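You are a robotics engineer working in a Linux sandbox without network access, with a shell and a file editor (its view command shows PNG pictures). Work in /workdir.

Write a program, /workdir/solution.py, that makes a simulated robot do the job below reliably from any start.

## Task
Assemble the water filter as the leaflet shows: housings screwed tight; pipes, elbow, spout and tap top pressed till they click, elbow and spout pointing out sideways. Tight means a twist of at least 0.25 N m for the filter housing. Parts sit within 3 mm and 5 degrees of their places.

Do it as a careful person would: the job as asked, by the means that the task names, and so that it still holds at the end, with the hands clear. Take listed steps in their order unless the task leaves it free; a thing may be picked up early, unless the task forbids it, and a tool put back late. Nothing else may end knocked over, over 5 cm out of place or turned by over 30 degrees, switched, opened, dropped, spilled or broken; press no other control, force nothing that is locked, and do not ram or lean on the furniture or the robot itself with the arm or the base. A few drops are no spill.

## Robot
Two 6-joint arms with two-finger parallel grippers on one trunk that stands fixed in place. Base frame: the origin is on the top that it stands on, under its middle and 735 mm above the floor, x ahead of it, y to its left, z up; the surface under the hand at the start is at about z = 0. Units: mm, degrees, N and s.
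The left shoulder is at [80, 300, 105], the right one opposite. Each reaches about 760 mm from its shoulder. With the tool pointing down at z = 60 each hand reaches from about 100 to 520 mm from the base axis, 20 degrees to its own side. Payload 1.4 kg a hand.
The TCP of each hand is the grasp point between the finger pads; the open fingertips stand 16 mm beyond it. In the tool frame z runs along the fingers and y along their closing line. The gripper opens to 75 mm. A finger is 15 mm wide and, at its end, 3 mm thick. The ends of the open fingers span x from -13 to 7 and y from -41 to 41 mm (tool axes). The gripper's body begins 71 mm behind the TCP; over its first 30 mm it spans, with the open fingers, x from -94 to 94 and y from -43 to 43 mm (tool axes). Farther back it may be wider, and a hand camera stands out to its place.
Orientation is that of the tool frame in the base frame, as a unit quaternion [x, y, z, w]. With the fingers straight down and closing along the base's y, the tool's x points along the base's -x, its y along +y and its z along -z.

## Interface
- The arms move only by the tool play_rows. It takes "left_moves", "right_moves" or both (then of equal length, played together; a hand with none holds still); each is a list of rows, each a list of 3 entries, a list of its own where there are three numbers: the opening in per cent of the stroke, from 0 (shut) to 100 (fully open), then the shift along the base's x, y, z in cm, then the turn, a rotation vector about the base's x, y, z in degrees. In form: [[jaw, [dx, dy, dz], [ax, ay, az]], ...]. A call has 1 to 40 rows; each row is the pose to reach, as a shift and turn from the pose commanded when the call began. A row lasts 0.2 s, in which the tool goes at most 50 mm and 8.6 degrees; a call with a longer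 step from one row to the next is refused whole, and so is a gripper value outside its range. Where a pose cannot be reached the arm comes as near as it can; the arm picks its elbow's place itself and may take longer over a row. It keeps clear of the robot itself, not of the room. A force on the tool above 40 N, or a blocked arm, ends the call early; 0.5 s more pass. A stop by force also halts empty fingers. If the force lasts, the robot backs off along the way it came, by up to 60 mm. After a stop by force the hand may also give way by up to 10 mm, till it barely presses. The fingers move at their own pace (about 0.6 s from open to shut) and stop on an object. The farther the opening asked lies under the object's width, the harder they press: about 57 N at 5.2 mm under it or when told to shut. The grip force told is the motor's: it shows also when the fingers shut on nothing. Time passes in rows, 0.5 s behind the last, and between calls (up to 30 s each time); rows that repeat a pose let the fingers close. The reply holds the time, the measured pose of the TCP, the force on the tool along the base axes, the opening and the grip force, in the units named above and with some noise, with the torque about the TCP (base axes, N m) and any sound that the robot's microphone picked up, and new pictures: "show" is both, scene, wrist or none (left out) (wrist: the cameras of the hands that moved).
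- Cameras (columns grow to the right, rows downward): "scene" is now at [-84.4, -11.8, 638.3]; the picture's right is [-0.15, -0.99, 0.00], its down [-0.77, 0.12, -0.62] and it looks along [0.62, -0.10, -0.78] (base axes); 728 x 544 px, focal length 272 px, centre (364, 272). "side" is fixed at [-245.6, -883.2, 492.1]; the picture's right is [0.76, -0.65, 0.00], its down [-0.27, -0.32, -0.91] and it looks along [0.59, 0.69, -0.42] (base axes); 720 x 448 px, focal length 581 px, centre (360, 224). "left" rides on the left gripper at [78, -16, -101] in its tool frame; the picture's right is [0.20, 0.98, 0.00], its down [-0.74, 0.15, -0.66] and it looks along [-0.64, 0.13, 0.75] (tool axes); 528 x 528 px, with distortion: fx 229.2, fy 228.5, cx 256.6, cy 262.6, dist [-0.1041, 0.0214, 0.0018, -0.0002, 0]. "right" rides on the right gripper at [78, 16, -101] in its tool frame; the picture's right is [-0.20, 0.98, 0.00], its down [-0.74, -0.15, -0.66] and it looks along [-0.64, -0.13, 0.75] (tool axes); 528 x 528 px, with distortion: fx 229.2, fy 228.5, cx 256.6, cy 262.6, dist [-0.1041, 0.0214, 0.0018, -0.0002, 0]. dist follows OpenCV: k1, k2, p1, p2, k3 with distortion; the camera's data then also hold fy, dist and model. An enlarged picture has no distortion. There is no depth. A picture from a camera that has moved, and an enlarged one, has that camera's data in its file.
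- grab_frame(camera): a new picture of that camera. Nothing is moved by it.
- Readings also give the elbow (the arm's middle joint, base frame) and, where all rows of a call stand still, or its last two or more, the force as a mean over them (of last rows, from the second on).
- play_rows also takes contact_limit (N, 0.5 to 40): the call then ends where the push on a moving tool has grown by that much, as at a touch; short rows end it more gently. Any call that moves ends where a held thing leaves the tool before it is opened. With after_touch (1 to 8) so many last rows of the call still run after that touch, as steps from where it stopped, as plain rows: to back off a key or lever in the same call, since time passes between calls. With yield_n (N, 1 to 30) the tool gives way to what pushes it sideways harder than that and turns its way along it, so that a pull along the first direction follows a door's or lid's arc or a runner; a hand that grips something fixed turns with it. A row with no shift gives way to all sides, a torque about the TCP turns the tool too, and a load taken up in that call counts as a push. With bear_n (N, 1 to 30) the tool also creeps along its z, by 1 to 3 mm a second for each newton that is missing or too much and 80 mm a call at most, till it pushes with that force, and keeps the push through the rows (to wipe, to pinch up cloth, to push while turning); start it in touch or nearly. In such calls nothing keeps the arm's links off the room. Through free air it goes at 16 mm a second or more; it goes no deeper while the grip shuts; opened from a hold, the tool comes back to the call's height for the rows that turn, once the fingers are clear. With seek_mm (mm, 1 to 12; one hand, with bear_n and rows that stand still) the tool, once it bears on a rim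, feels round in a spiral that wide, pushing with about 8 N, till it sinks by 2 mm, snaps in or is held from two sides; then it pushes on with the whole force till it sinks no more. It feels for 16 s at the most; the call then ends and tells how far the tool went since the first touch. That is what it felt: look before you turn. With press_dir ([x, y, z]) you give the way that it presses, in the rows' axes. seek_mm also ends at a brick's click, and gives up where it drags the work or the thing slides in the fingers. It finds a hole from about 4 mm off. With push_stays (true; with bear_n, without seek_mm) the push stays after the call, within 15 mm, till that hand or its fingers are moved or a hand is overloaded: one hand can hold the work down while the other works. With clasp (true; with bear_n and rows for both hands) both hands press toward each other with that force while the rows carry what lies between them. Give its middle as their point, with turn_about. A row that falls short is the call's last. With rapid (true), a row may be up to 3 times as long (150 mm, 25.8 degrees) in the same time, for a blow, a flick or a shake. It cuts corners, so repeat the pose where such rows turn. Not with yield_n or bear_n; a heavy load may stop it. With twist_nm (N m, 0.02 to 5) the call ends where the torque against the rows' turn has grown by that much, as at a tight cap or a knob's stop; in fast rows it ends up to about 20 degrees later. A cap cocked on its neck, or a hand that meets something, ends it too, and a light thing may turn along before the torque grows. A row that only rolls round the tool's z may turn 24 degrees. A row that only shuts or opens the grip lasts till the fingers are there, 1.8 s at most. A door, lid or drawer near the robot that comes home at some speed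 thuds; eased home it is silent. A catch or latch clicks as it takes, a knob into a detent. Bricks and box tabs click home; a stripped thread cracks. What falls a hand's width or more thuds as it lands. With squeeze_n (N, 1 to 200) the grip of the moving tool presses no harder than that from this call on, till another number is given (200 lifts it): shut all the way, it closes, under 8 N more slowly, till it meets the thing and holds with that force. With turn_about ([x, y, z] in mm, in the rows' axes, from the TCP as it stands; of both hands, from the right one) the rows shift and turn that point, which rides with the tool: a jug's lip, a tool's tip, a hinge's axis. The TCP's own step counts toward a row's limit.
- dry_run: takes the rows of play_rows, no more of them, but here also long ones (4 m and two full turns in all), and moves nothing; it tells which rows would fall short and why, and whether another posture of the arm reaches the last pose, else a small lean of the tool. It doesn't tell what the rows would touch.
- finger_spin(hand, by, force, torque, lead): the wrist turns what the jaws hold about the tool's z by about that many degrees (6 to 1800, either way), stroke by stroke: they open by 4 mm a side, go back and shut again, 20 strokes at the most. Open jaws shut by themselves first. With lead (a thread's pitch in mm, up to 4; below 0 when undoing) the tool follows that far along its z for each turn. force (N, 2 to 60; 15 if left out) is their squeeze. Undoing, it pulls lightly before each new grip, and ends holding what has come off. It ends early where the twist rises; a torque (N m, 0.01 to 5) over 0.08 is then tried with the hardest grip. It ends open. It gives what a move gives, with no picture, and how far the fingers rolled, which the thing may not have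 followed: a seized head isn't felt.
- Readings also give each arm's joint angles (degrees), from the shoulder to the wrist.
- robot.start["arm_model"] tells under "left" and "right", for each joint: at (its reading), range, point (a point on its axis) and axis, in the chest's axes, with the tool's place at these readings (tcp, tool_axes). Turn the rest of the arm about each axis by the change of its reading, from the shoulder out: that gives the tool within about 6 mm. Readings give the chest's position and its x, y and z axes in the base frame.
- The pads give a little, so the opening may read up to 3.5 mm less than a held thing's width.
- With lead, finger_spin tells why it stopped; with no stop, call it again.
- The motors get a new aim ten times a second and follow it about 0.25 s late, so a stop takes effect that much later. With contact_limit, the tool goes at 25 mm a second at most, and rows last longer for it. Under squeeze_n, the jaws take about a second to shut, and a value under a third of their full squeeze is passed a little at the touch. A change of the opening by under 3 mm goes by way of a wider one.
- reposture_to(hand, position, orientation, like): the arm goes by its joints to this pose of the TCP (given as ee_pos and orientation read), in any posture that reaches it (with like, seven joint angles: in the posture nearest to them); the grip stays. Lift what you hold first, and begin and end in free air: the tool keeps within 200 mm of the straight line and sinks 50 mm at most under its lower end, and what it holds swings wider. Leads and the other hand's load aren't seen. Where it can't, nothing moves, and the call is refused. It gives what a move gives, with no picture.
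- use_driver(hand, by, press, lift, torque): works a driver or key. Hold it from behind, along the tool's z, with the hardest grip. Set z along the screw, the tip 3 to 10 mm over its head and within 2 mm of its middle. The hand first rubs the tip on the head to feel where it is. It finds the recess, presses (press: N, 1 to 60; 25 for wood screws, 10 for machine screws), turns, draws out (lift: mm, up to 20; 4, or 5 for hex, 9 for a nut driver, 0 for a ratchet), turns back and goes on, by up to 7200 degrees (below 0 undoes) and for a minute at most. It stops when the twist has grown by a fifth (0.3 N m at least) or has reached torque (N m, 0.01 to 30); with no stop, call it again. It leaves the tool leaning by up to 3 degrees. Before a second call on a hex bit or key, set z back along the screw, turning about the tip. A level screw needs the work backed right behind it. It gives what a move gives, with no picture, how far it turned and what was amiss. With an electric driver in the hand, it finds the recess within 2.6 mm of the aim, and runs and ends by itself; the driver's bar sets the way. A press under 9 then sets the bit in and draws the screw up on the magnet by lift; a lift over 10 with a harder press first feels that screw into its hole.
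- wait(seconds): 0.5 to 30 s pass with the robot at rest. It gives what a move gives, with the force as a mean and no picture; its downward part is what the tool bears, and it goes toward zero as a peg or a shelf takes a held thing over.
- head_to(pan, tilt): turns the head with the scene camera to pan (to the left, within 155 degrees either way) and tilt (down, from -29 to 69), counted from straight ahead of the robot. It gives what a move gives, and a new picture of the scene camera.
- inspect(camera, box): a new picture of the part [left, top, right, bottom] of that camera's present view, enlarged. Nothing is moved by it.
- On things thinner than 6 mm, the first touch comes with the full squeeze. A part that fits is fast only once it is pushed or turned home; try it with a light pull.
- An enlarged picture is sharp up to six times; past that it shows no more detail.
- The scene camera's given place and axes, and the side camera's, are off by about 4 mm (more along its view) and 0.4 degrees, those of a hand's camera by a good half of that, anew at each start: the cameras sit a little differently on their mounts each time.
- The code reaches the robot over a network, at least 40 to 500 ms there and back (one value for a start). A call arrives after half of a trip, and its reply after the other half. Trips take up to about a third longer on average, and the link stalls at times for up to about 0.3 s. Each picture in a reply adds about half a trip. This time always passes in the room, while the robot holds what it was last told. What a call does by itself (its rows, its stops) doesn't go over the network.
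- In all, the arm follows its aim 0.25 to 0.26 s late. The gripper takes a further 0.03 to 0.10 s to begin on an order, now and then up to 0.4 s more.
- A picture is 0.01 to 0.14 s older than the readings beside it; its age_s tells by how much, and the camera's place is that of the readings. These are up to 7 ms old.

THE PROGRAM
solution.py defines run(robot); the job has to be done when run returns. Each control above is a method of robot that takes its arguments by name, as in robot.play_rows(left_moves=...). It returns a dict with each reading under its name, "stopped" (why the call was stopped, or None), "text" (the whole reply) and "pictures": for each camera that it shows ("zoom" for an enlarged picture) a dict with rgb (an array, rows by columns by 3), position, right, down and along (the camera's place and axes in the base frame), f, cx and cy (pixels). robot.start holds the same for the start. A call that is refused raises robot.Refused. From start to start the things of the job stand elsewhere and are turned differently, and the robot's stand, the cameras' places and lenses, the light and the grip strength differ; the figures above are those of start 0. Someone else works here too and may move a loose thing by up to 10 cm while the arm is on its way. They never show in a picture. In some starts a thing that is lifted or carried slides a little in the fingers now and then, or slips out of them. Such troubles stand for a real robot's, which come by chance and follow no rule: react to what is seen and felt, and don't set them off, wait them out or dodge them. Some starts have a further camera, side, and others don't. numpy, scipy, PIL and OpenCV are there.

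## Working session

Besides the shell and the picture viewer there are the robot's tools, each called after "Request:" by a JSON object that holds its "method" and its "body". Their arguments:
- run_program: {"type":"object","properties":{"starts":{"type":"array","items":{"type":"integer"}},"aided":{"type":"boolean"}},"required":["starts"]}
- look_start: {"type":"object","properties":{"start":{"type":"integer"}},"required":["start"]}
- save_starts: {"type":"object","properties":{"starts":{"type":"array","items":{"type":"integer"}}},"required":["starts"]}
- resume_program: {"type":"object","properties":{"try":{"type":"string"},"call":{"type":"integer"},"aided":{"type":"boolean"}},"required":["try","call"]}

Start 0 reads:
time: 0.0
left_ee_pos: [396.2, 295.6, 117.0]
left_orientation: [-0.002, 1.0, -0.003, -0.01]
left_wrist_force: [0.7, -0.1, -0.3]
left_ft_torque: [0.02, -0.02, -0.06]
left_width: 75.1
left_grip_force: 0.0
left_joint angles: [0.5, 25.3, 0.0, 75.5, 80.3, 89.6, 0.7]
left_elbow: [193.8, 300.5, 343.0]
right_ee_pos: [393.5, -295.7, 124.2]
right_orientation: [0.004, 1.0, 0.003, -0.02]
right_wrist_force: [0.7, 0.4, 0.3]
right_ft_torque: [0.0, 0.0, 0.05]
right_width: 74.9
right_grip_force: 0.0
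right_joint angles: [0.5, 26.0, 0.0, 73.2, 83.1, 89.6, 0.8]
right_elbow: [196.2, -297.9, 343.4]
chest position: [0.1, 0.0, 104.9]
chest axes: [[1.0, 0.0, 0.0], [0.0, 1.0, 0.0], [0.0, 0.0, 1.0]]
head pan, tilt: [-8.9, 51.4]
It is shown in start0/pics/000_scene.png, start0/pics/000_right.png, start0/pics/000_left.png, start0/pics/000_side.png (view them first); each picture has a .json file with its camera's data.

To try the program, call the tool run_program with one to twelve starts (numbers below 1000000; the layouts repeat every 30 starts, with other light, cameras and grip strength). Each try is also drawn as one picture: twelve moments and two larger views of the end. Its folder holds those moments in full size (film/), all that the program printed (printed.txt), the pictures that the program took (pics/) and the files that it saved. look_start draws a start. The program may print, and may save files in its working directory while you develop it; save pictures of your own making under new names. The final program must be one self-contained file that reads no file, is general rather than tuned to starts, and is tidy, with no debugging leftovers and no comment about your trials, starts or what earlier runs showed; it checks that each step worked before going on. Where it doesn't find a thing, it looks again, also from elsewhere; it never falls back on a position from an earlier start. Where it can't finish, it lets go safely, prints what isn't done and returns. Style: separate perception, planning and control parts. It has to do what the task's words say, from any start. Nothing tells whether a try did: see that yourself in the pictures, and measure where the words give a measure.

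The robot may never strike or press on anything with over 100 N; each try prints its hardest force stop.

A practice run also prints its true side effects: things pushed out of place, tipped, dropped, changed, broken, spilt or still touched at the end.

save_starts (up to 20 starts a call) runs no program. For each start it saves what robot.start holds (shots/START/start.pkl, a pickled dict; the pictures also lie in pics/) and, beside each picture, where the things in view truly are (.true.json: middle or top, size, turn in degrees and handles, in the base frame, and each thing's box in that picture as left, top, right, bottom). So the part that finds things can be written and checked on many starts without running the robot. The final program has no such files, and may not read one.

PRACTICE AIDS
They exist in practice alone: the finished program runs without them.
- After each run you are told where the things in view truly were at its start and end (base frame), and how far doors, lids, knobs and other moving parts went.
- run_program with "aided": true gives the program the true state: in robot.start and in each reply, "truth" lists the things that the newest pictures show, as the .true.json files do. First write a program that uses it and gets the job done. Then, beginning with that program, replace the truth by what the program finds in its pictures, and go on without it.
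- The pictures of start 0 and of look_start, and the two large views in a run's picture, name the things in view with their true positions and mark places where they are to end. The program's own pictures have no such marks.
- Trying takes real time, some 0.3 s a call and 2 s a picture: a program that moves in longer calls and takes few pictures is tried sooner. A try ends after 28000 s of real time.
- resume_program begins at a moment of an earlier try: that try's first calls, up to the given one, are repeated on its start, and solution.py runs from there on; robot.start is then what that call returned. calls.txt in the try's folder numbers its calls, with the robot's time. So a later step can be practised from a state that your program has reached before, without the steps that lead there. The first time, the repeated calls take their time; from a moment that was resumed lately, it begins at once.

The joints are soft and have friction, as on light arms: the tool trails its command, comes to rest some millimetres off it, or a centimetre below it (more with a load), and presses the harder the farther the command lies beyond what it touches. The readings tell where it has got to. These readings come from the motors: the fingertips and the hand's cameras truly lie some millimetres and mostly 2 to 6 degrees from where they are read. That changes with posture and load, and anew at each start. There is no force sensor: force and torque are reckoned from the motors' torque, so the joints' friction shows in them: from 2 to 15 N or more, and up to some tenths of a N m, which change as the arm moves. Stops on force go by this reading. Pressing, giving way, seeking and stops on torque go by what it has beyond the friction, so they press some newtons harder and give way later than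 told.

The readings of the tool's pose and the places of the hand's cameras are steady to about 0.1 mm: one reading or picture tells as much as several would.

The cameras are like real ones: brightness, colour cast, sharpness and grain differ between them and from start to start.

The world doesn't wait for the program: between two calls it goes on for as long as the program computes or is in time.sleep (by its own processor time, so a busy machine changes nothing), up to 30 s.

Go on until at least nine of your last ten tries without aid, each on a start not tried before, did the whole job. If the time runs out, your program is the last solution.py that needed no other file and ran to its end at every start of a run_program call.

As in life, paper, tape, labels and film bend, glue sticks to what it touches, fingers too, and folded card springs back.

```bash
cd /workdir; ls -laR . | head -50; nproc; free -g; python3 -c "import cv2, numpy, scipy; print(cv2.__version__, numpy.__version__, scipy.__version__)"; cat start0/pics/*.json
```

```text
.:
total 16
drwxr-xr-x  4 agent agent 4096 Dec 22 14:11 .
drwxr-xr-x 22 root  root  4096 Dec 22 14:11 ..
drwxr-xr-x  2 agent agent 4096 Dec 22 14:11 pics
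drwxr-xr-x  3 agent agent 4096 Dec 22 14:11 start0

./pics:
total 8
drwxr-xr-x 2 agent agent 4096 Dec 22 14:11 .
drwxr-xr-x 4 agent agent 4096 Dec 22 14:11 ..

./start0:
total 12
drwxr-xr-x 3 agent agent 4096 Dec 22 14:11 .
drwxr-xr-x 4 agent agent 4096 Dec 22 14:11 ..
drwxr-xr-x 2 agent agent 4096 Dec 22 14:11 pics

./start0/pics:
total 1636
drwxr-xr-x 2 agent agent   4096 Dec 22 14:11 .
drwxr-xr-x 3 agent agent   4096 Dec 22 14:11 ..
-rw-r--r-- 1 agent agent    272 Jan  1  1970 000_left.json
-rw-r--r-- 1 agent agent 297002 Jan  1  1970 000_left.png
-rw-r--r-- 1 agent agent    274 Jan  1  1970 000_right.json
-rw-r--r-- 1 agent agent 325991 Jan  1  1970 000_right.png
-rw-r--r-- 1 agent agent    195 Jan  1  1970 000_scene.json
-rw-r--r-- 1 agent agent 537157 Jan  1  1970 000_scene.png
-rw-r--r-- 1 agent agent    195 Jan  1  1970 000_side.json
-rw-r--r-- 1 agent agent 480044 Jan  1  1970 000_side.png
2
               total        used        free      shared  buff/cache   available
Mem:               3           0           3           0           0           3
Swap:              0           0           0
4.12.0 2.3.5 1.16.1
{"position": [319.9, 280.3, 218.8], "right": [-0.206, 0.9786, -0.0029], "down": [0.7509, 0.16, 0.6407], "along": [0.6274, 0.1298, -0.7678], "f": 229.2, "cx": 256.6, "cy": 262.6, "fy": 228.5, "dist": [-0.1041, 0.0214, 0.0018, -0.0002, 0], "model": "radial", "age_s": 0.029}{"position": [319.7, -279.3, 227.6], "right": [0.2095, 0.9778, -0.0024], "down": [0.7628, -0.162, 0.626], "along": [0.6117, -0.133, -0.7798], "f": 229.2, "cx": 256.6, "cy": 262.6, "fy": 228.5, "dist": [-0.1041, 0.0214, 0.0018, -0.0002, 0], "model": "radial", "age_s": 0.027}{"position": [-84.4, -11.8, 638.3], "right": [-0.1545, -0.988, 0.0], "down": [-0.7718, 0.1207, -0.6243], "along":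 [0.6168, -0.0964, -0.7812], "f": 272.1, "cx": 364.0, "cy": 272.0, "age_s": 0.035}{"position": [-245.6, -883.2, 492.1], "right": [0.76, -0.6499, 0.0], "down": [-0.2721, -0.3182, -0.9081], "along": [0.5902, 0.6902, -0.4187], "f": 581.0, "cx": 360.0, "cy": 224.0, "age_s": 0.028}
```

View /workdir/start0/pics/000_scene.png

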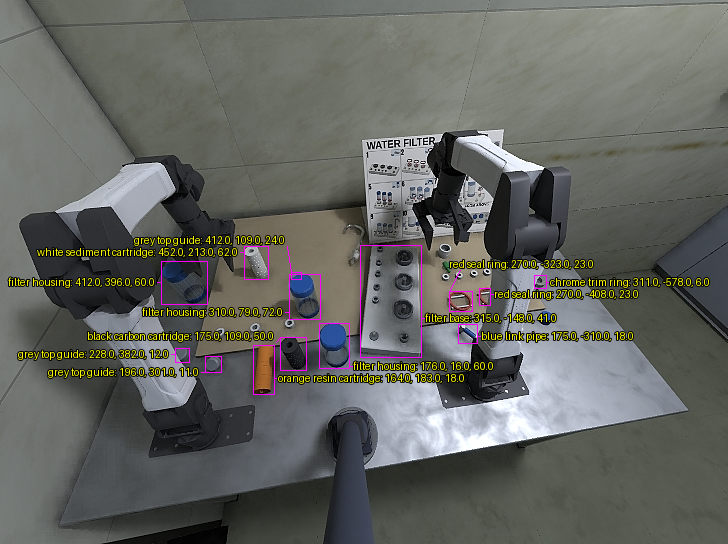

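View /workdir/start0/pics/000_right.png

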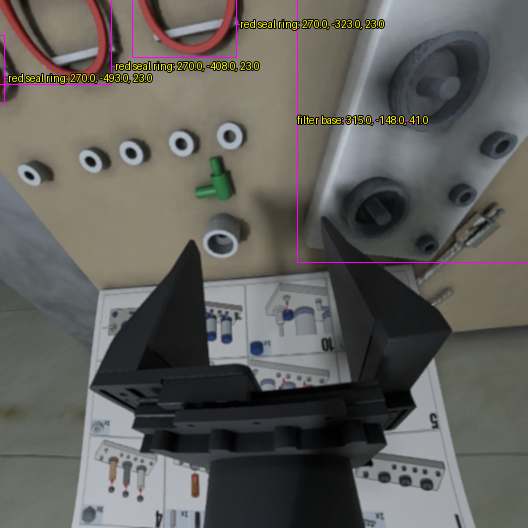

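View /workdir/start0/pics/000_left.png

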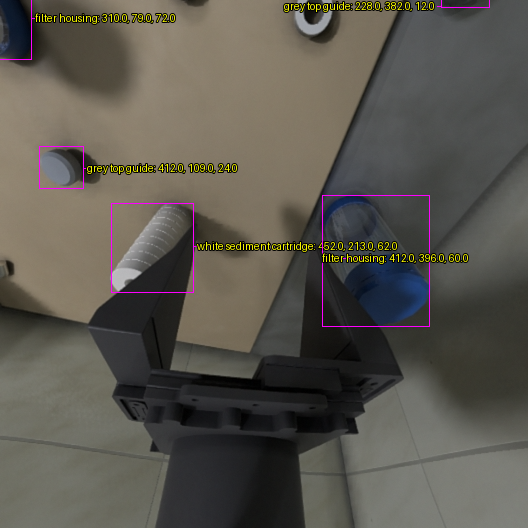

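View /workdir/start0/pics/000_side.png

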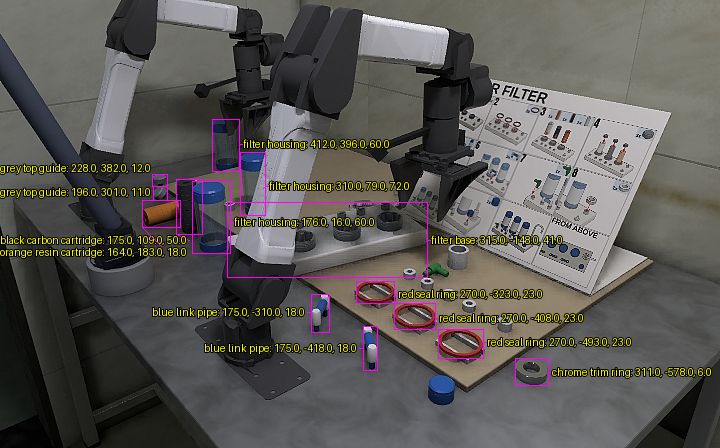

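Request:
{"method": "save_starts", "body": {"starts": [0,1,2,3,4,5,6,7,8,9,10,11,12,13,14,15,16,17,18,19]}}

```text
shots/0: start.pkl, pics/000_scene.true.json, pics/000_right.true.json, pics/000_left.true.json, pics/000_side.true.json
shots/1: start.pkl, pics/000_scene.true.json, pics/000_right.true.json, pics/000_left.true.json, pics/000_side.true.json
shots/2: start.pkl, pics/000_scene.true.json, pics/000_right.true.json, pics/000_left.true.json, pics/000_side.true.json
shots/3: start.pkl, pics/000_scene.true.json, pics/000_right.true.json, pics/000_left.true.json, pics/000_side.true.json
shots/4: start.pkl, pics/000_scene.true.json, pics/000_right.true.json, pics/000_left.true.json, pics/000_side.true.json
shots/5: start.pkl, pics/000_scene.true.json, pics/000_right.true.json, pics/000_left.true.json, pics/000_side.true.json
shots/6: start.pkl, pics/000_scene.true.json, pics/000_right.true.json, pics/000_left.true.json, pics/000_side.true.json
shots/7: start.pkl, pics/000_scene.true.json, pics/000_right.true.json, pics/000_left.true.json, pics/000_side.true.json
shots/8: start.pkl, pics/000_scene.true.json, pics/000_right.true.json, pics/000_left.true.json, pics/000_side.true.json
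shots/9: start.pkl, pics/000_scene.true.json, pics/000_right.true.json, pics/000_left.true.json, pics/000_side.true.json
shots/10: start.pkl, pics/000_scene.true.json, pics/000_right.true.json, pics/000_left.true.json, pics/000_side.true.json
shots/11: start.pkl, pics/000_scene.true.json, pics/000_right.true.json, pics/000_left.true.json, pics/000_side.true.json
shots/12: start.pkl, pics/000_scene.true.json, pics/000_right.true.json, pics/000_left.true.json, pics/000_side.true.json
shots/13: start.pkl, pics/000_scene.true.json, pics/000_right.true.json, pics/000_left.true.json, pics/000_side.true.json
shots/14: start.pkl, pics/000_scene.true.json, pics/000_right.true.json, pics/000_left.true.json, pics/000_side.true.json
shots/15: start.pkl, pics/000_scene.true.json, pics/000_right.true.json, pics/000_left.true.json, pics/000_side.true.json
shots/16: start.pkl, pics/000_scene.true.json, pics/000_right.true.json, pics/000_left.true.json, pics/000_side.true.json
shots/17: start.pkl, pics/000_scene.true.json, pics/000_right.true.json, pics/000_left.true.json, pics/000_side.true.json
shots/18: start.pkl, pics/000_scene.true.json, pics/000_right.true.json, pics/000_left.true.json, pics/000_side.true.json
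shots/19: start.pkl, pics/000_scene.true.json, pics/000_right.true.json, pics/000_left.true.json, pics/000_side.true.json
```

Request:
{"method": "look_start", "body": {"start": 1}}

```text
time: 0.0
left_ee_pos: [199.9, 625.8, 109.4]
left_orientation: [-0.004, 1.0, 0.005, 0.001]
left_wrist_force: [-0.2, 0.6, -0.1]
left_ft_torque: [0.01, -0.01, -0.02]
left_width: 75.1
left_grip_force: 0.1
left_joint angles: [-60.5, 22.2, 0.0, 81.5, 75.7, 90.2, -60.0]
left_elbow: [118.9, 403.9, 349.9]
right_ee_pos: [397.3, -295.1, 119.0]
right_orientation: [0.002, 1.0, 0.004, -0.015]
right_wrist_force: [-0.4, 0.3, -1.5]
right_ft_torque: [0.01, -0.02, -0.01]
right_width: 75.2
right_grip_force: 0.2
right_joint angles: [0.5, 26.2, 0.0, 73.9, 81.6, 89.5, 0.7]
right_elbow: [196.8, -297.6, 341.6]
chest position: [0.0, 0.1, 105.0]
chest axes: [[1.0, 0.0, 0.0], [0.0, 1.0, 0.0], [0.0, 0.0, 1.0]]
head pan, tilt: [14.8, 56.5]
pictures: runs/002_start1/pics/000_scene.png, runs/002_start1/pics/000_right.png, runs/002_start1/pics/000_left.png, runs/002_start1/pics/000_side.png
```

```bash
cd /workdir; python3 -c "
import json,pickle
d=json.load(open('shots/0/pics/000_scene.true.json'))
print(type(d))
print(json.dumps(d)[:9000])
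s=pickle.load(open('shots/0/start.pkl','rb'))
for k,v in s.items():
    if k!='pictures': print(k,':',v)
for k,v in s['pictures'].items(): print(k,{a:(b if a!='rgb' else b.shape) for a,b in v.items()})
"
```

```text
<class 'dict'>
{"time_s": 0.0, "things": [{"name": "filter base", "centre": [315.0, -148.0, 41.0], "size": [330.0, 140.0, 61.0], "yaw": 166.0, "tilt": 1, "foot_top_z": [8.0, 74.0], "box": [360, 245, 421, 357]}, {"name": "red seal ring", "centre": [270.0, -323.0, 23.0], "size": [59.0, 59.0, 5.0], "yaw": -90.0, "tilt": 0, "foot_top_z": [20.0, 25.0], "box": [449, 291, 472, 311]}, {"name": "white sediment cartridge", "centre": [452.0, 213.0, 62.0], "size": [36.0, 36.0, 100.0], "yaw": 124.0, "tilt": 0, "foot_top_z": [12.0, 112.0], "box": [244, 246, 268, 279]}, {"name": "grey top guide", "centre": [196.0, 301.0, 11.0], "size": [32.0, 32.0, 23.0], "yaw": -64.0, "tilt": 40, "foot_top_z": [-12.0, 35.0], "box": [205, 356, 221, 372]}, {"name": "red seal ring", "centre": [270.0, -408.0, 23.0], "size": [59.0, 59.0, 5.0], "yaw": -90.0, "tilt": 0, "foot_top_z": [20.0, 25.0], "box": [479, 288, 490, 305]}, {"name": "black carbon cartridge", "centre": [175.0, 109.0, 50.0], "size": [36.0, 36.0, 100.0], "yaw": -141.0, "tilt": 0, "foot_top_z": [0.0, 100.0], "box": [280, 337, 306, 370]}, {"name": "grey top guide", "centre": [228.0, 382.0, 12.0], "size": [32.0, 32.0, 23.0], "yaw": -88.0, "tilt": 0, "foot_top_z": [0.0, 23.0], "box": [175, 348, 189, 362]}, {"name": "red seal ring", "centre": [270.0, -493.0, 23.0], "size": [59.0, 59.0, 5.0], "yaw": -90.0, "tilt": 0, "foot_top_z": [20.0, 25.0]}, {"name": "orange resin cartridge", "centre": [164.0, 183.0, 18.0], "size": [36.0, 36.0, 100.0], "yaw": -91.0, "tilt": 90, "foot_top_z": [-5.0, 40.0], "box": [253, 345, 274, 394]}, {"name": "grey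 top guide", "centre": [412.0, 109.0, 24.0], "size": [32.0, 32.0, 23.0], "yaw": -165.0, "tilt": 0, "foot_top_z": [12.0, 35.0], "box": [291, 272, 301, 279]}, {"name": "chrome trim ring", "centre": [311.0, -578.0, 6.0], "size": [40.0, 40.0, 12.0], "yaw": -103.0, "tilt": 0, "foot_top_z": [0.0, 12.0], "box": [534, 275, 546, 288]}, {"name": "filter housing", "centre": [310.0, 79.0, 72.0], "size": [56.0, 56.0, 119.0], "yaw": -174.0, "tilt": 0, "foot_top_z": [12.0, 131.0], "box": [289, 274, 320, 319]}, {"name": "filter housing", "centre": [176.0, 16.0, 60.0], "size": [56.0, 56.0, 119.0], "yaw": 172.0, "tilt": 0, "foot_top_z": [0.0, 119.0], "box": [319, 323, 349, 368]}, {"name": "filter housing", "centre": [412.0, 396.0, 60.0], "size": [56.0, 56.0, 119.0], "yaw": 68.0, "tilt": 0, "foot_top_z": [0.0, 119.0], "box": [161, 261, 207, 304]}, {"name": "blue link pipe", "centre": [175.0, -310.0, 18.0], "size": [53.0, 13.0, 35.0], "yaw": -145.0, "tilt": 0, "foot_top_z": [0.0, 35.0], "box": [458, 324, 477, 343]}, {"name": "blue link pipe", "centre": [175.0, -418.0, 18.0], "size": [53.0, 13.0, 35.0], "yaw": 58.0, "tilt": 0, "foot_top_z": [0.0, 35.0]}]}
stopped : None
text : time: 0.0
left_ee_pos: [396.2, 295.6, 117.0]
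left_orientation: [-0.002, 1.0, -0.003, -0.01]
left_wrist_force: [0.7, -0.1, -0.3]
left_ft_torque: [0.02, -0.02, -0.06]
left_width: 75.1
left_grip_force: 0.0
left_joint angles: [0.5, 25.3, 0.0, 75.5, 80.3, 89.6, 0.7]
left_elbow: [193.8, 300.5, 343.0]
right_ee_pos: [393.5, -295.7, 124.2]
right_orientation: [0.004, 1.0, 0.003, -0.02]
right_wrist_force: [0.7, 0.4, 0.3]
right_ft_torque: [0.0, 0.0, 0.05]
right_width: 74.9
right_grip_force: 0.0
right_joint angles: [0.5, 26.0, 0.0, 73.2, 83.1, 89.6, 0.8]
right_elbow: [196.2, -297.9, 343.4]
chest position: [0.1, 0.0, 104.9]
chest axes: [[1.0, 0.0, 0.0], [0.0, 1.0, 0.0], [0.0, 0.0, 1.0]]
head pan, tilt: [-8.9, 51.4]
time : 0.0
left_ee_pos : [396.2, 295.6, 117.0]
left_orientation : [-0.002, 1.0, -0.003, -0.01]
left_wrist_force : [0.7, -0.1, -0.3]
left_ft_torque : [0.02, -0.02, -0.06]
left_width : 75.1
left_grip_force : 0.0
left_joint angles : [0.5, 25.3, 0.0, 75.5, 80.3, 89.6, 0.7]
left_elbow : [193.8, 300.5, 343.0]
right_ee_pos : [393.5, -295.7, 124.2]
right_orientation : [0.004, 1.0, 0.003, -0.02]
right_wrist_force : [0.7, 0.4, 0.3]
right_ft_torque : [0.0, 0.0, 0.05]
right_width : 74.9
right_grip_force : 0.0
right_joint angles : [0.5, 26.0, 0.0, 73.2, 83.1, 89.6, 0.8]
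right_elbow : [196.2, -297.9, 343.4]
chest position : [0.1, 0.0, 104.9]
chest axes : [[1.0, 0.0, 0.0], [0.0, 1.0, 0.0], [0.0, 0.0, 1.0]]
head pan, tilt : [-8.9, 51.4]
arm_model : {'left': {'at': [0.46, 25.32, 0.0, 75.52, 80.27, 89.58, 0.66], 'range': [[-148.0, 173.0], [-88.0, 118.0], [0.0, 0.0], [2.0, 175.0], [-88.0, 88.0], [2.0, 178.0], [-118.0, 118.0]], 'point': [[60.0, 300.0, -40.9], [80.0, 299.8, 0.0], [80.0, 299.8, 0.0], [192.9, 298.9, 238.7], [444.8, 296.9, 251.5], [482.9, 296.6, 176.8], [442.7, 296.7, 142.2]], 'axis': [[0.0, 0.0, -1.0], [0.008, 1.0, 0.0], [0.0, 0.0, 0.0], [0.008, 1.0, 0.0], [0.008, 1.0, 0.0], [0.9998, -0.008, -0.0195], [0.0195, 0.0072, 0.9998]], 'slides': [False, False, False, False, False, False, False], 'tcp': [396.1, 295.6, 12.1], 'tool_axes': [[-0.9998, -0.0035, 0.0195], [-0.0036, 1.0, -0.0071], [-0.0195, -0.0072, -0.9998]]}, 'right': {'at': [0.46, 25.97, 0.0, 73.21, 83.07, 89.62, 0.83], 'range': [[-148.0, 173.0], [-88.0, 118.0], [0.0, 0.0], [2.0, 175.0], [-88.0, 88.0], [2.0, 178.0], [-118.0, 118.0]], 'point': [[60.0, -300.0, -40.9], [80.0, -299.8, 0.0], [80.0, -299.8, 0.0], [195.6, -298.9, 237.4], [447.0, -296.9, 257.5], [483.6, -296.6, 182.0], [442.7, -296.7, 148.3]], 'axis': [[0.0, 0.0, 1.0], [-0.008, 1.0, 0.0], [0.0, 0.0, 0.0], [-0.008, 1.0, 0.0], [-0.008, 1.0, 0.0], [-0.9992, -0.008, 0.0392], [-0.0393, 0.0064, -0.9992]], 'slides': [False, False, False, False, False, False, False], 'tcp': [393.6, -295.6, 19.1], 'tool_axes': [[-0.9992, 0.0065, 0.0393], [0.0067, 1.0, 0.0061], [-0.0393, 0.0064, -0.9992]]}}
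scene {'position': array([-84.4, -11.8, 638.3]), 'right': array([-0.1545, -0.988 ,  0.    ]), 'down': array([-0.7718,  0.1207, -0.6243]), 'along': array([ 0.6168, -0.0964, -0.7812]), 'f': 272.1, 'cx': 364.0, 'cy': 272.0, 'age_s': 0.035, 'rgb': (544, 728, 3)}
right {'position': array([ 319.7, -279.3,  227.6]), 'right': array([ 0.2095,  0.9778, -0.0024]), 'down': array([ 0.7628, -0.162 ,  0.626 ]), 'along': array([ 0.6117, -0.133 , -0.7798]), 'f': 229.2, 'cx': 256.6, 'cy': 262.6, 'fy': 228.5, 'dist': array([-0.1041,  0.0214,  0.0018, -0.0002,  0.    ]), 'model': 'radial', 'age_s': 0.027, 'rgb': (528, 528, 3)}
left {'position': array([319.9, 280.3, 218.8]), 'right': array([-0.206 ,  0.9786, -0.0029]), 'down': array([0.7509, 0.16  , 0.6407]), 'along': array([ 0.6274,  0.1298, -0.7678]), 'f': 229.2, 'cx': 256.6, 'cy': 262.6, 'fy': 228.5, 'dist': array([-0.1041,  0.0214,  0.0018, -0.0002,  0.    ]), 'model': 'radial', 'age_s': 0.029, 'rgb': (528, 528, 3)}
side {'position': array([-245.6, -883.2,  492.1]), 'right': array([ 0.76  , -0.6499,  0.    ]), 'down': array([-0.2721, -0.3182, -0.9081]), 'along': array([ 0.5902,  0.6902, -0.4187]), 'f': 581.0, 'cx': 360.0, 'cy': 224.0, 'age_s': 0.028, 'rgb': (448, 720, 3)}
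```

View /workdir/runs/002_start1/pics/000_scene.png

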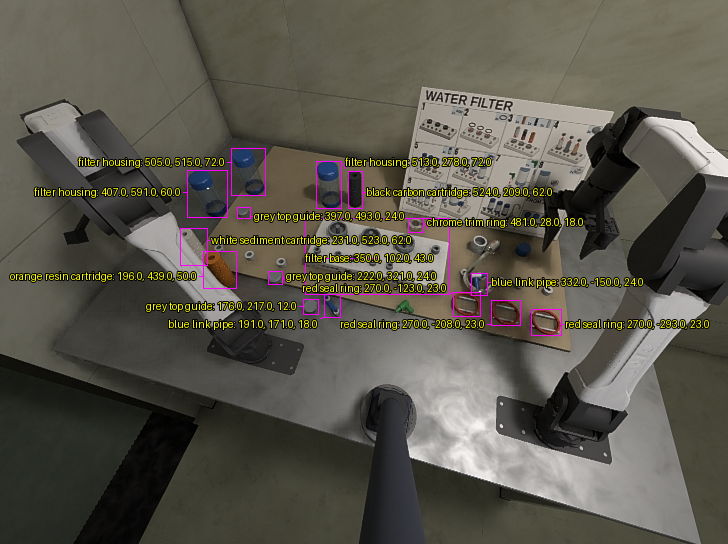

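View /workdir/runs/002_start1/pics/000_side.png

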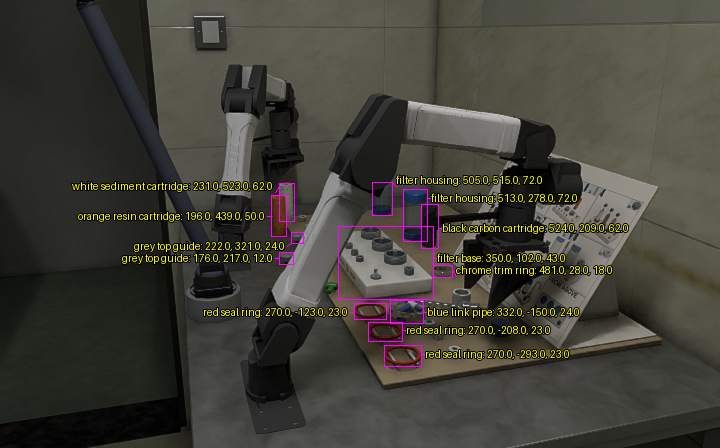

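```bash
cd /workdir; cat > solution.py <<'E'
from PIL import Image
def run(robot):
    print([t for t in robot.start.get("truth",[])])
    r=robot.play_rows(right_moves=[[100,[-2*i,-3*i,2*i],[0,0,0]] for i in range(1,8)],show="scene")
    print(r["text"]); print(r.keys())
    for box in ([400,80,630,252],[410,90,520,172],[510,100,620,182],[400,150,510,232],[500,170,610,252],[300,200,460,320],[440,220,580,340],[170,140,330,290],[280,260,420,340]):
        r=robot.inspect(camera="scene",box=box)
        print(r["text"], {k:(v if k!='rgb' else v.shape) for k,v in r["pictures"]["zoom"].items()})
E
```

```text
(no output)
```

Request:
{"method": "run_program", "body": {"starts": [1], "aided": true}}

```text
start 1: the program ran to its end; ended at 2 s after 10 calls; force stops 0; side effects: none; picture: runs/003_start1/film.png
truly, at the start (base frame, mm): filter base middle [350.0, 102.0, 43.0], turned -90.0 degrees; red seal ring middle [270.0, -123.0, 23.0], turned -90.0 degrees; white sediment cartridge middle [231.0, 523.0, 62.0], turned 135.0 degrees; grey top guide middle [222.0, 321.0, 24.0], turned 90.0 degrees; red seal ring middle [270.0, -208.0, 23.0], turned -90.0 degrees; black carbon cartridge middle [524.0, 209.0, 62.0], turned -4.0 degrees; grey top guide middle [176.0, 217.0, 12.0], turned 104.0 degrees; red seal ring middle [270.0, -293.0, 23.0], turned -90.0 degrees; orange resin cartridge middle [196.0, 439.0, 50.0], turned -143.0 degrees; grey top guide middle [397.0, 493.0, 24.0], turned 118.0 degrees; chrome trim ring middle [481.0, 28.0, 18.0], turned 151.0 degrees; filter housing middle [407.0, 591.0, 60.0], turned 45.0 degrees; filter housing middle [505.0, 515.0, 72.0], turned -100.0 degrees; filter housing middle [513.0, 278.0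, 72.0], turned -77.0 degrees; blue link pipe middle [191.0, 171.0, 18.0], turned -131.0 degrees; blue link pipe middle [332.0, -150.0, 24.0], turned 17.0 degrees
truly, at the end (base frame, mm): filter base middle [350.0, 102.0, 43.0], turned -90.0 degrees; red seal ring middle [270.0, -123.0, 23.0], turned -90.0 degrees; white sediment cartridge middle [231.0, 523.0, 62.0], turned 135.0 degrees; grey top guide middle [222.0, 321.0, 24.0], turned 90.0 degrees; red seal ring middle [270.0, -208.0, 23.0], turned -90.0 degrees; black carbon cartridge middle [524.0, 209.0, 62.0], turned -4.0 degrees; grey top guide middle [176.0, 217.0, 12.0], turned 104.0 degrees; red seal ring middle [270.0, -293.0, 23.0], turned -90.0 degrees; orange resin cartridge middle [196.0, 439.0, 50.0], turned -143.0 degrees; grey top guide middle [397.0, 493.0, 24.0], turned 118.0 degrees; chrome trim ring middle [481.0, 28.0, 18.0], turned 151.0 degrees; filter housing middle [407.0, 591.0, 60.0], turned 45.0 degrees; filter housing middle [505.0, 515.0, 72.0], turned -100.0 degrees; filter housing middle [513.0, 278.0, 72.0], turned -77.0 degrees; blue link pipe middle [191.0, 171.0, 18.0], turned -131.0 degrees; blue link pipe middle [332.0, -150.0, 24.0], turned 17.0 degrees
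408, -0.834 ]), 'f': 957.2, 'cx': -113.6, 'cy': 607.3, 'age_s': 0.132, 'rgb': (544, 728, 3)}
6.62 times; it has an f, cx and cy of its own {'position': array([-91.1,  18.2, 631.7]), 'right': array([ 0.2552, -0.9669,  0.    ]), 'down': array([-0.8064, -0.2129, -0.5517]), 'along': array([ 0.5335,  0.1408, -0.834 ]), 'f': 2003.0, 'cx': -304.4, 'cy': 1205.2, 'age_s': 0.108, 'rgb': (544, 728, 3)}
6.62 times; it has an f, cx and cy of its own {'position': array([-91.1,  18.2, 631.7]), 'right': array([ 0.2552, -0.9669,  0.    ]), 'down': array([-0.8064, -0.2129, -0.5517]), 'along': array([ 0.5335,  0.1408, -0.834 ]), 'f': 2003.0, 'cx': -966.3, 'cy': 1139.0, 'age_s': 0.118, 'rgb': (544, 728, 3)}
6.62 times; it has an f, cx and cy of its own {'position': array([-91.1,  18.2, 631.7]), 'right': array([ 0.2552, -0.9669,  0.    ]), 'down': array([-0.8064, -0.2129, -0.5517]), 'along': array([ 0.5334,  0.1408, -0.834 ]), 'f': 2003.0, 'cx': -238.3, 'cy': 808.1, 'age_s': 0.105, 'rgb': (544, 728, 3)}
6.62 times; it has an f, cx and cy of its own {'position': array([-91.1,  18.2, 631.7]), 'right': array([ 0.2552, -0.9669,  0.    ]), 'down': array([-0.8064, -0.2129, -0.5517]), 'along': array([ 0.5334,  0.1408, -0.834 ]), 'f': 2003.0, 'cx': -900.1, 'cy': 675.7, 'age_s': 0.115, 'rgb': (544, 728, 3)}
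4.53 times; it has an f, cx and cy of its own {'position': array([-91.1,  18.2, 631.7]), 'right': array([ 0.2552, -0.9669,  0.    ]), 'down': array([-0.8064, -0.2129, -0.5517]), 'along': array([ 0.5334,  0.1408, -0.834 ]), 'f': 1372.0, 'cx': 291.5, 'cy': 326.4, 'age_s': 0.135, 'rgb': (544, 728, 3)}
4.53 times; it has an f, cx and cy of its own {'position': array([-91.1,  18.2, 631.7]), 'right': array([ 0.2552, -0.9669,  0.    ]), 'down': array([-0.8064, -0.2129, -0.5517]), 'along': array([ 0.5334,  0.1408, -0.834 ]), 'f': 1372.0, 'cx': -297.9, 'cy': 235.7, 'age_s': 0.112, 'rgb': (544, 728, 3)}
3.63 times; it has an f, cx and cy of its own {'position': array([-91.1,  18.2, 631.7]), 'right': array([ 0.2552, -0.9669,  0.    ]), 'down': array([-0.8064, -0.2129, -0.5517]), 'along': array([ 0.5334,  0.1408, -0.834 ]), 'f': 1097.6, 'cx': 777.4, 'cy': 478.7, 'age_s': 0.132, 'rgb': (544, 728, 3)}
5.20 times; it has an f, cx and cy of its own {'position': array([-91.1,  18.2, 631.7]), 'right': array([ 0.2552, -0.9669,  0.    ]), 'down': array([-0.8064, -0.2129, -0.5517]), 'along': array([ 0.5334,  0.1408, -0.834 ]), 'f': 1573.8, 'cx': 436.8, 'cy': 126.4, 'age_s': 0.108, 'rgb': (544, 728, 3)}
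```

```bash
cd /workdir; ls runs/003_start1 runs/003_start1/*; head -c 3000 runs/003_start1/printed.txt | tail -c 1500; cat runs/003_start1/calls.txt
```

```text
runs/003_start1/calls.txt
runs/003_start1/film.png
runs/003_start1/printed.txt
runs/003_start1/solution.py

runs/003_start1:
calls.txt
film
film.png
pics
printed.txt
solution.py

runs/003_start1/film:
00_0s.png
01_0s.png
02_0s.png
03_1s.png
04_1s.png
05_1s.png
06_1s.png
07_1s.png
08_1s.png
09_2s.png
10_2s.png
11_2s.png

runs/003_start1/pics:
000_left.json
000_left.png
000_right.json
000_right.png
000_scene.json
000_scene.png
000_side.json
000_side.png
001_scene.json
001_scene.png
002_zoom.json
002_zoom.png
003_zoom.json
003_zoom.png
004_zoom.json
004_zoom.png
005_zoom.json
005_zoom.png
006_zoom.json
006_zoom.png
007_zoom.json
007_zoom.png
008_zoom.json
008_zoom.png
009_zoom.json
009_zoom.png
010_zoom.json
010_zoom.png
e': [40.0, 40.0, 12.0], 'yaw': 151.0, 'tilt': 0, 'foot_top_z': [12.0, 24.0]}, {'name': 'filter housing', 'centre': [407.0, 591.0, 60.0], 'size': [56.0, 56.0, 119.0], 'yaw': 45.0, 'tilt': 0, 'foot_top_z': [0.0, 119.0]}, {'name': 'filter housing', 'centre': [505.0, 515.0, 72.0], 'size': [56.0, 56.0, 119.0], 'yaw': -100.0, 'tilt': 0, 'foot_top_z': [12.0, 131.0]}, {'name': 'filter housing', 'centre': [513.0, 278.0, 72.0], 'size': [56.0, 56.0, 119.0], 'yaw': -77.0, 'tilt': 0, 'foot_top_z': [12.0, 131.0]}, {'name': 'blue link pipe', 'centre': [191.0, 171.0, 18.0], 'size': [53.0, 13.0, 35.0], 'yaw': -131.0, 'tilt': 180, 'foot_top_z': [0.0, 35.0]}, {'name': 'blue link pipe', 'centre': [332.0, -150.0, 24.0], 'size': [53.0, 13.0, 35.0], 'yaw': 17.0, 'tilt': 90, 'foot_top_z': [10.0, 37.0]}]
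time: 1.2
left_ee_pos: [199.8, 625.9, 109.4]
left_orientation: [-0.004, 1.0, 0.005, 0.001]
left_wrist_force: [0.0, -0.1, -0.2]
left_ft_torque: [-0.01, 0.0, 0.03]
left_width: 75.1
left_grip_force: 0.1
left_joint angles: [-60.5, 22.2, 0.0, 81.5, 75.7, 90.2, -60.0]
left_elbow: [118.9, 403.9, 349.9]
right_ee_pos: [353.4, -359.9, 159.6]
right_orientation: [0.005, 1.0, 0.005, -0.015]
right_wrist_force: [5.3, 0.9, 2.6]
right_ft_torque: [-0.03, 0.01, -0.07]
right_width: 75.2
right_grip_force: 0.1
right_joint angles: [-10.3, 18.0, 0.0, 76.1, 87.7, 89.7, -9.8]
right_elbow: [161.0, -316.1, 356.5]
right hand out of reach, approached as far as the arm can: row 3 (row 3: joint 4 at its end (1 is at the shoulder); 1 1.2 s play_rows
2 1.3 s inspect
3 1.4 s inspect
4 1.5 s inspect
5 1.6 s inspect
6 1.8 s inspect
7 1.9 s inspect
8 2.0 s inspect
9 2.1 s inspect
10 2.2 s inspect
```

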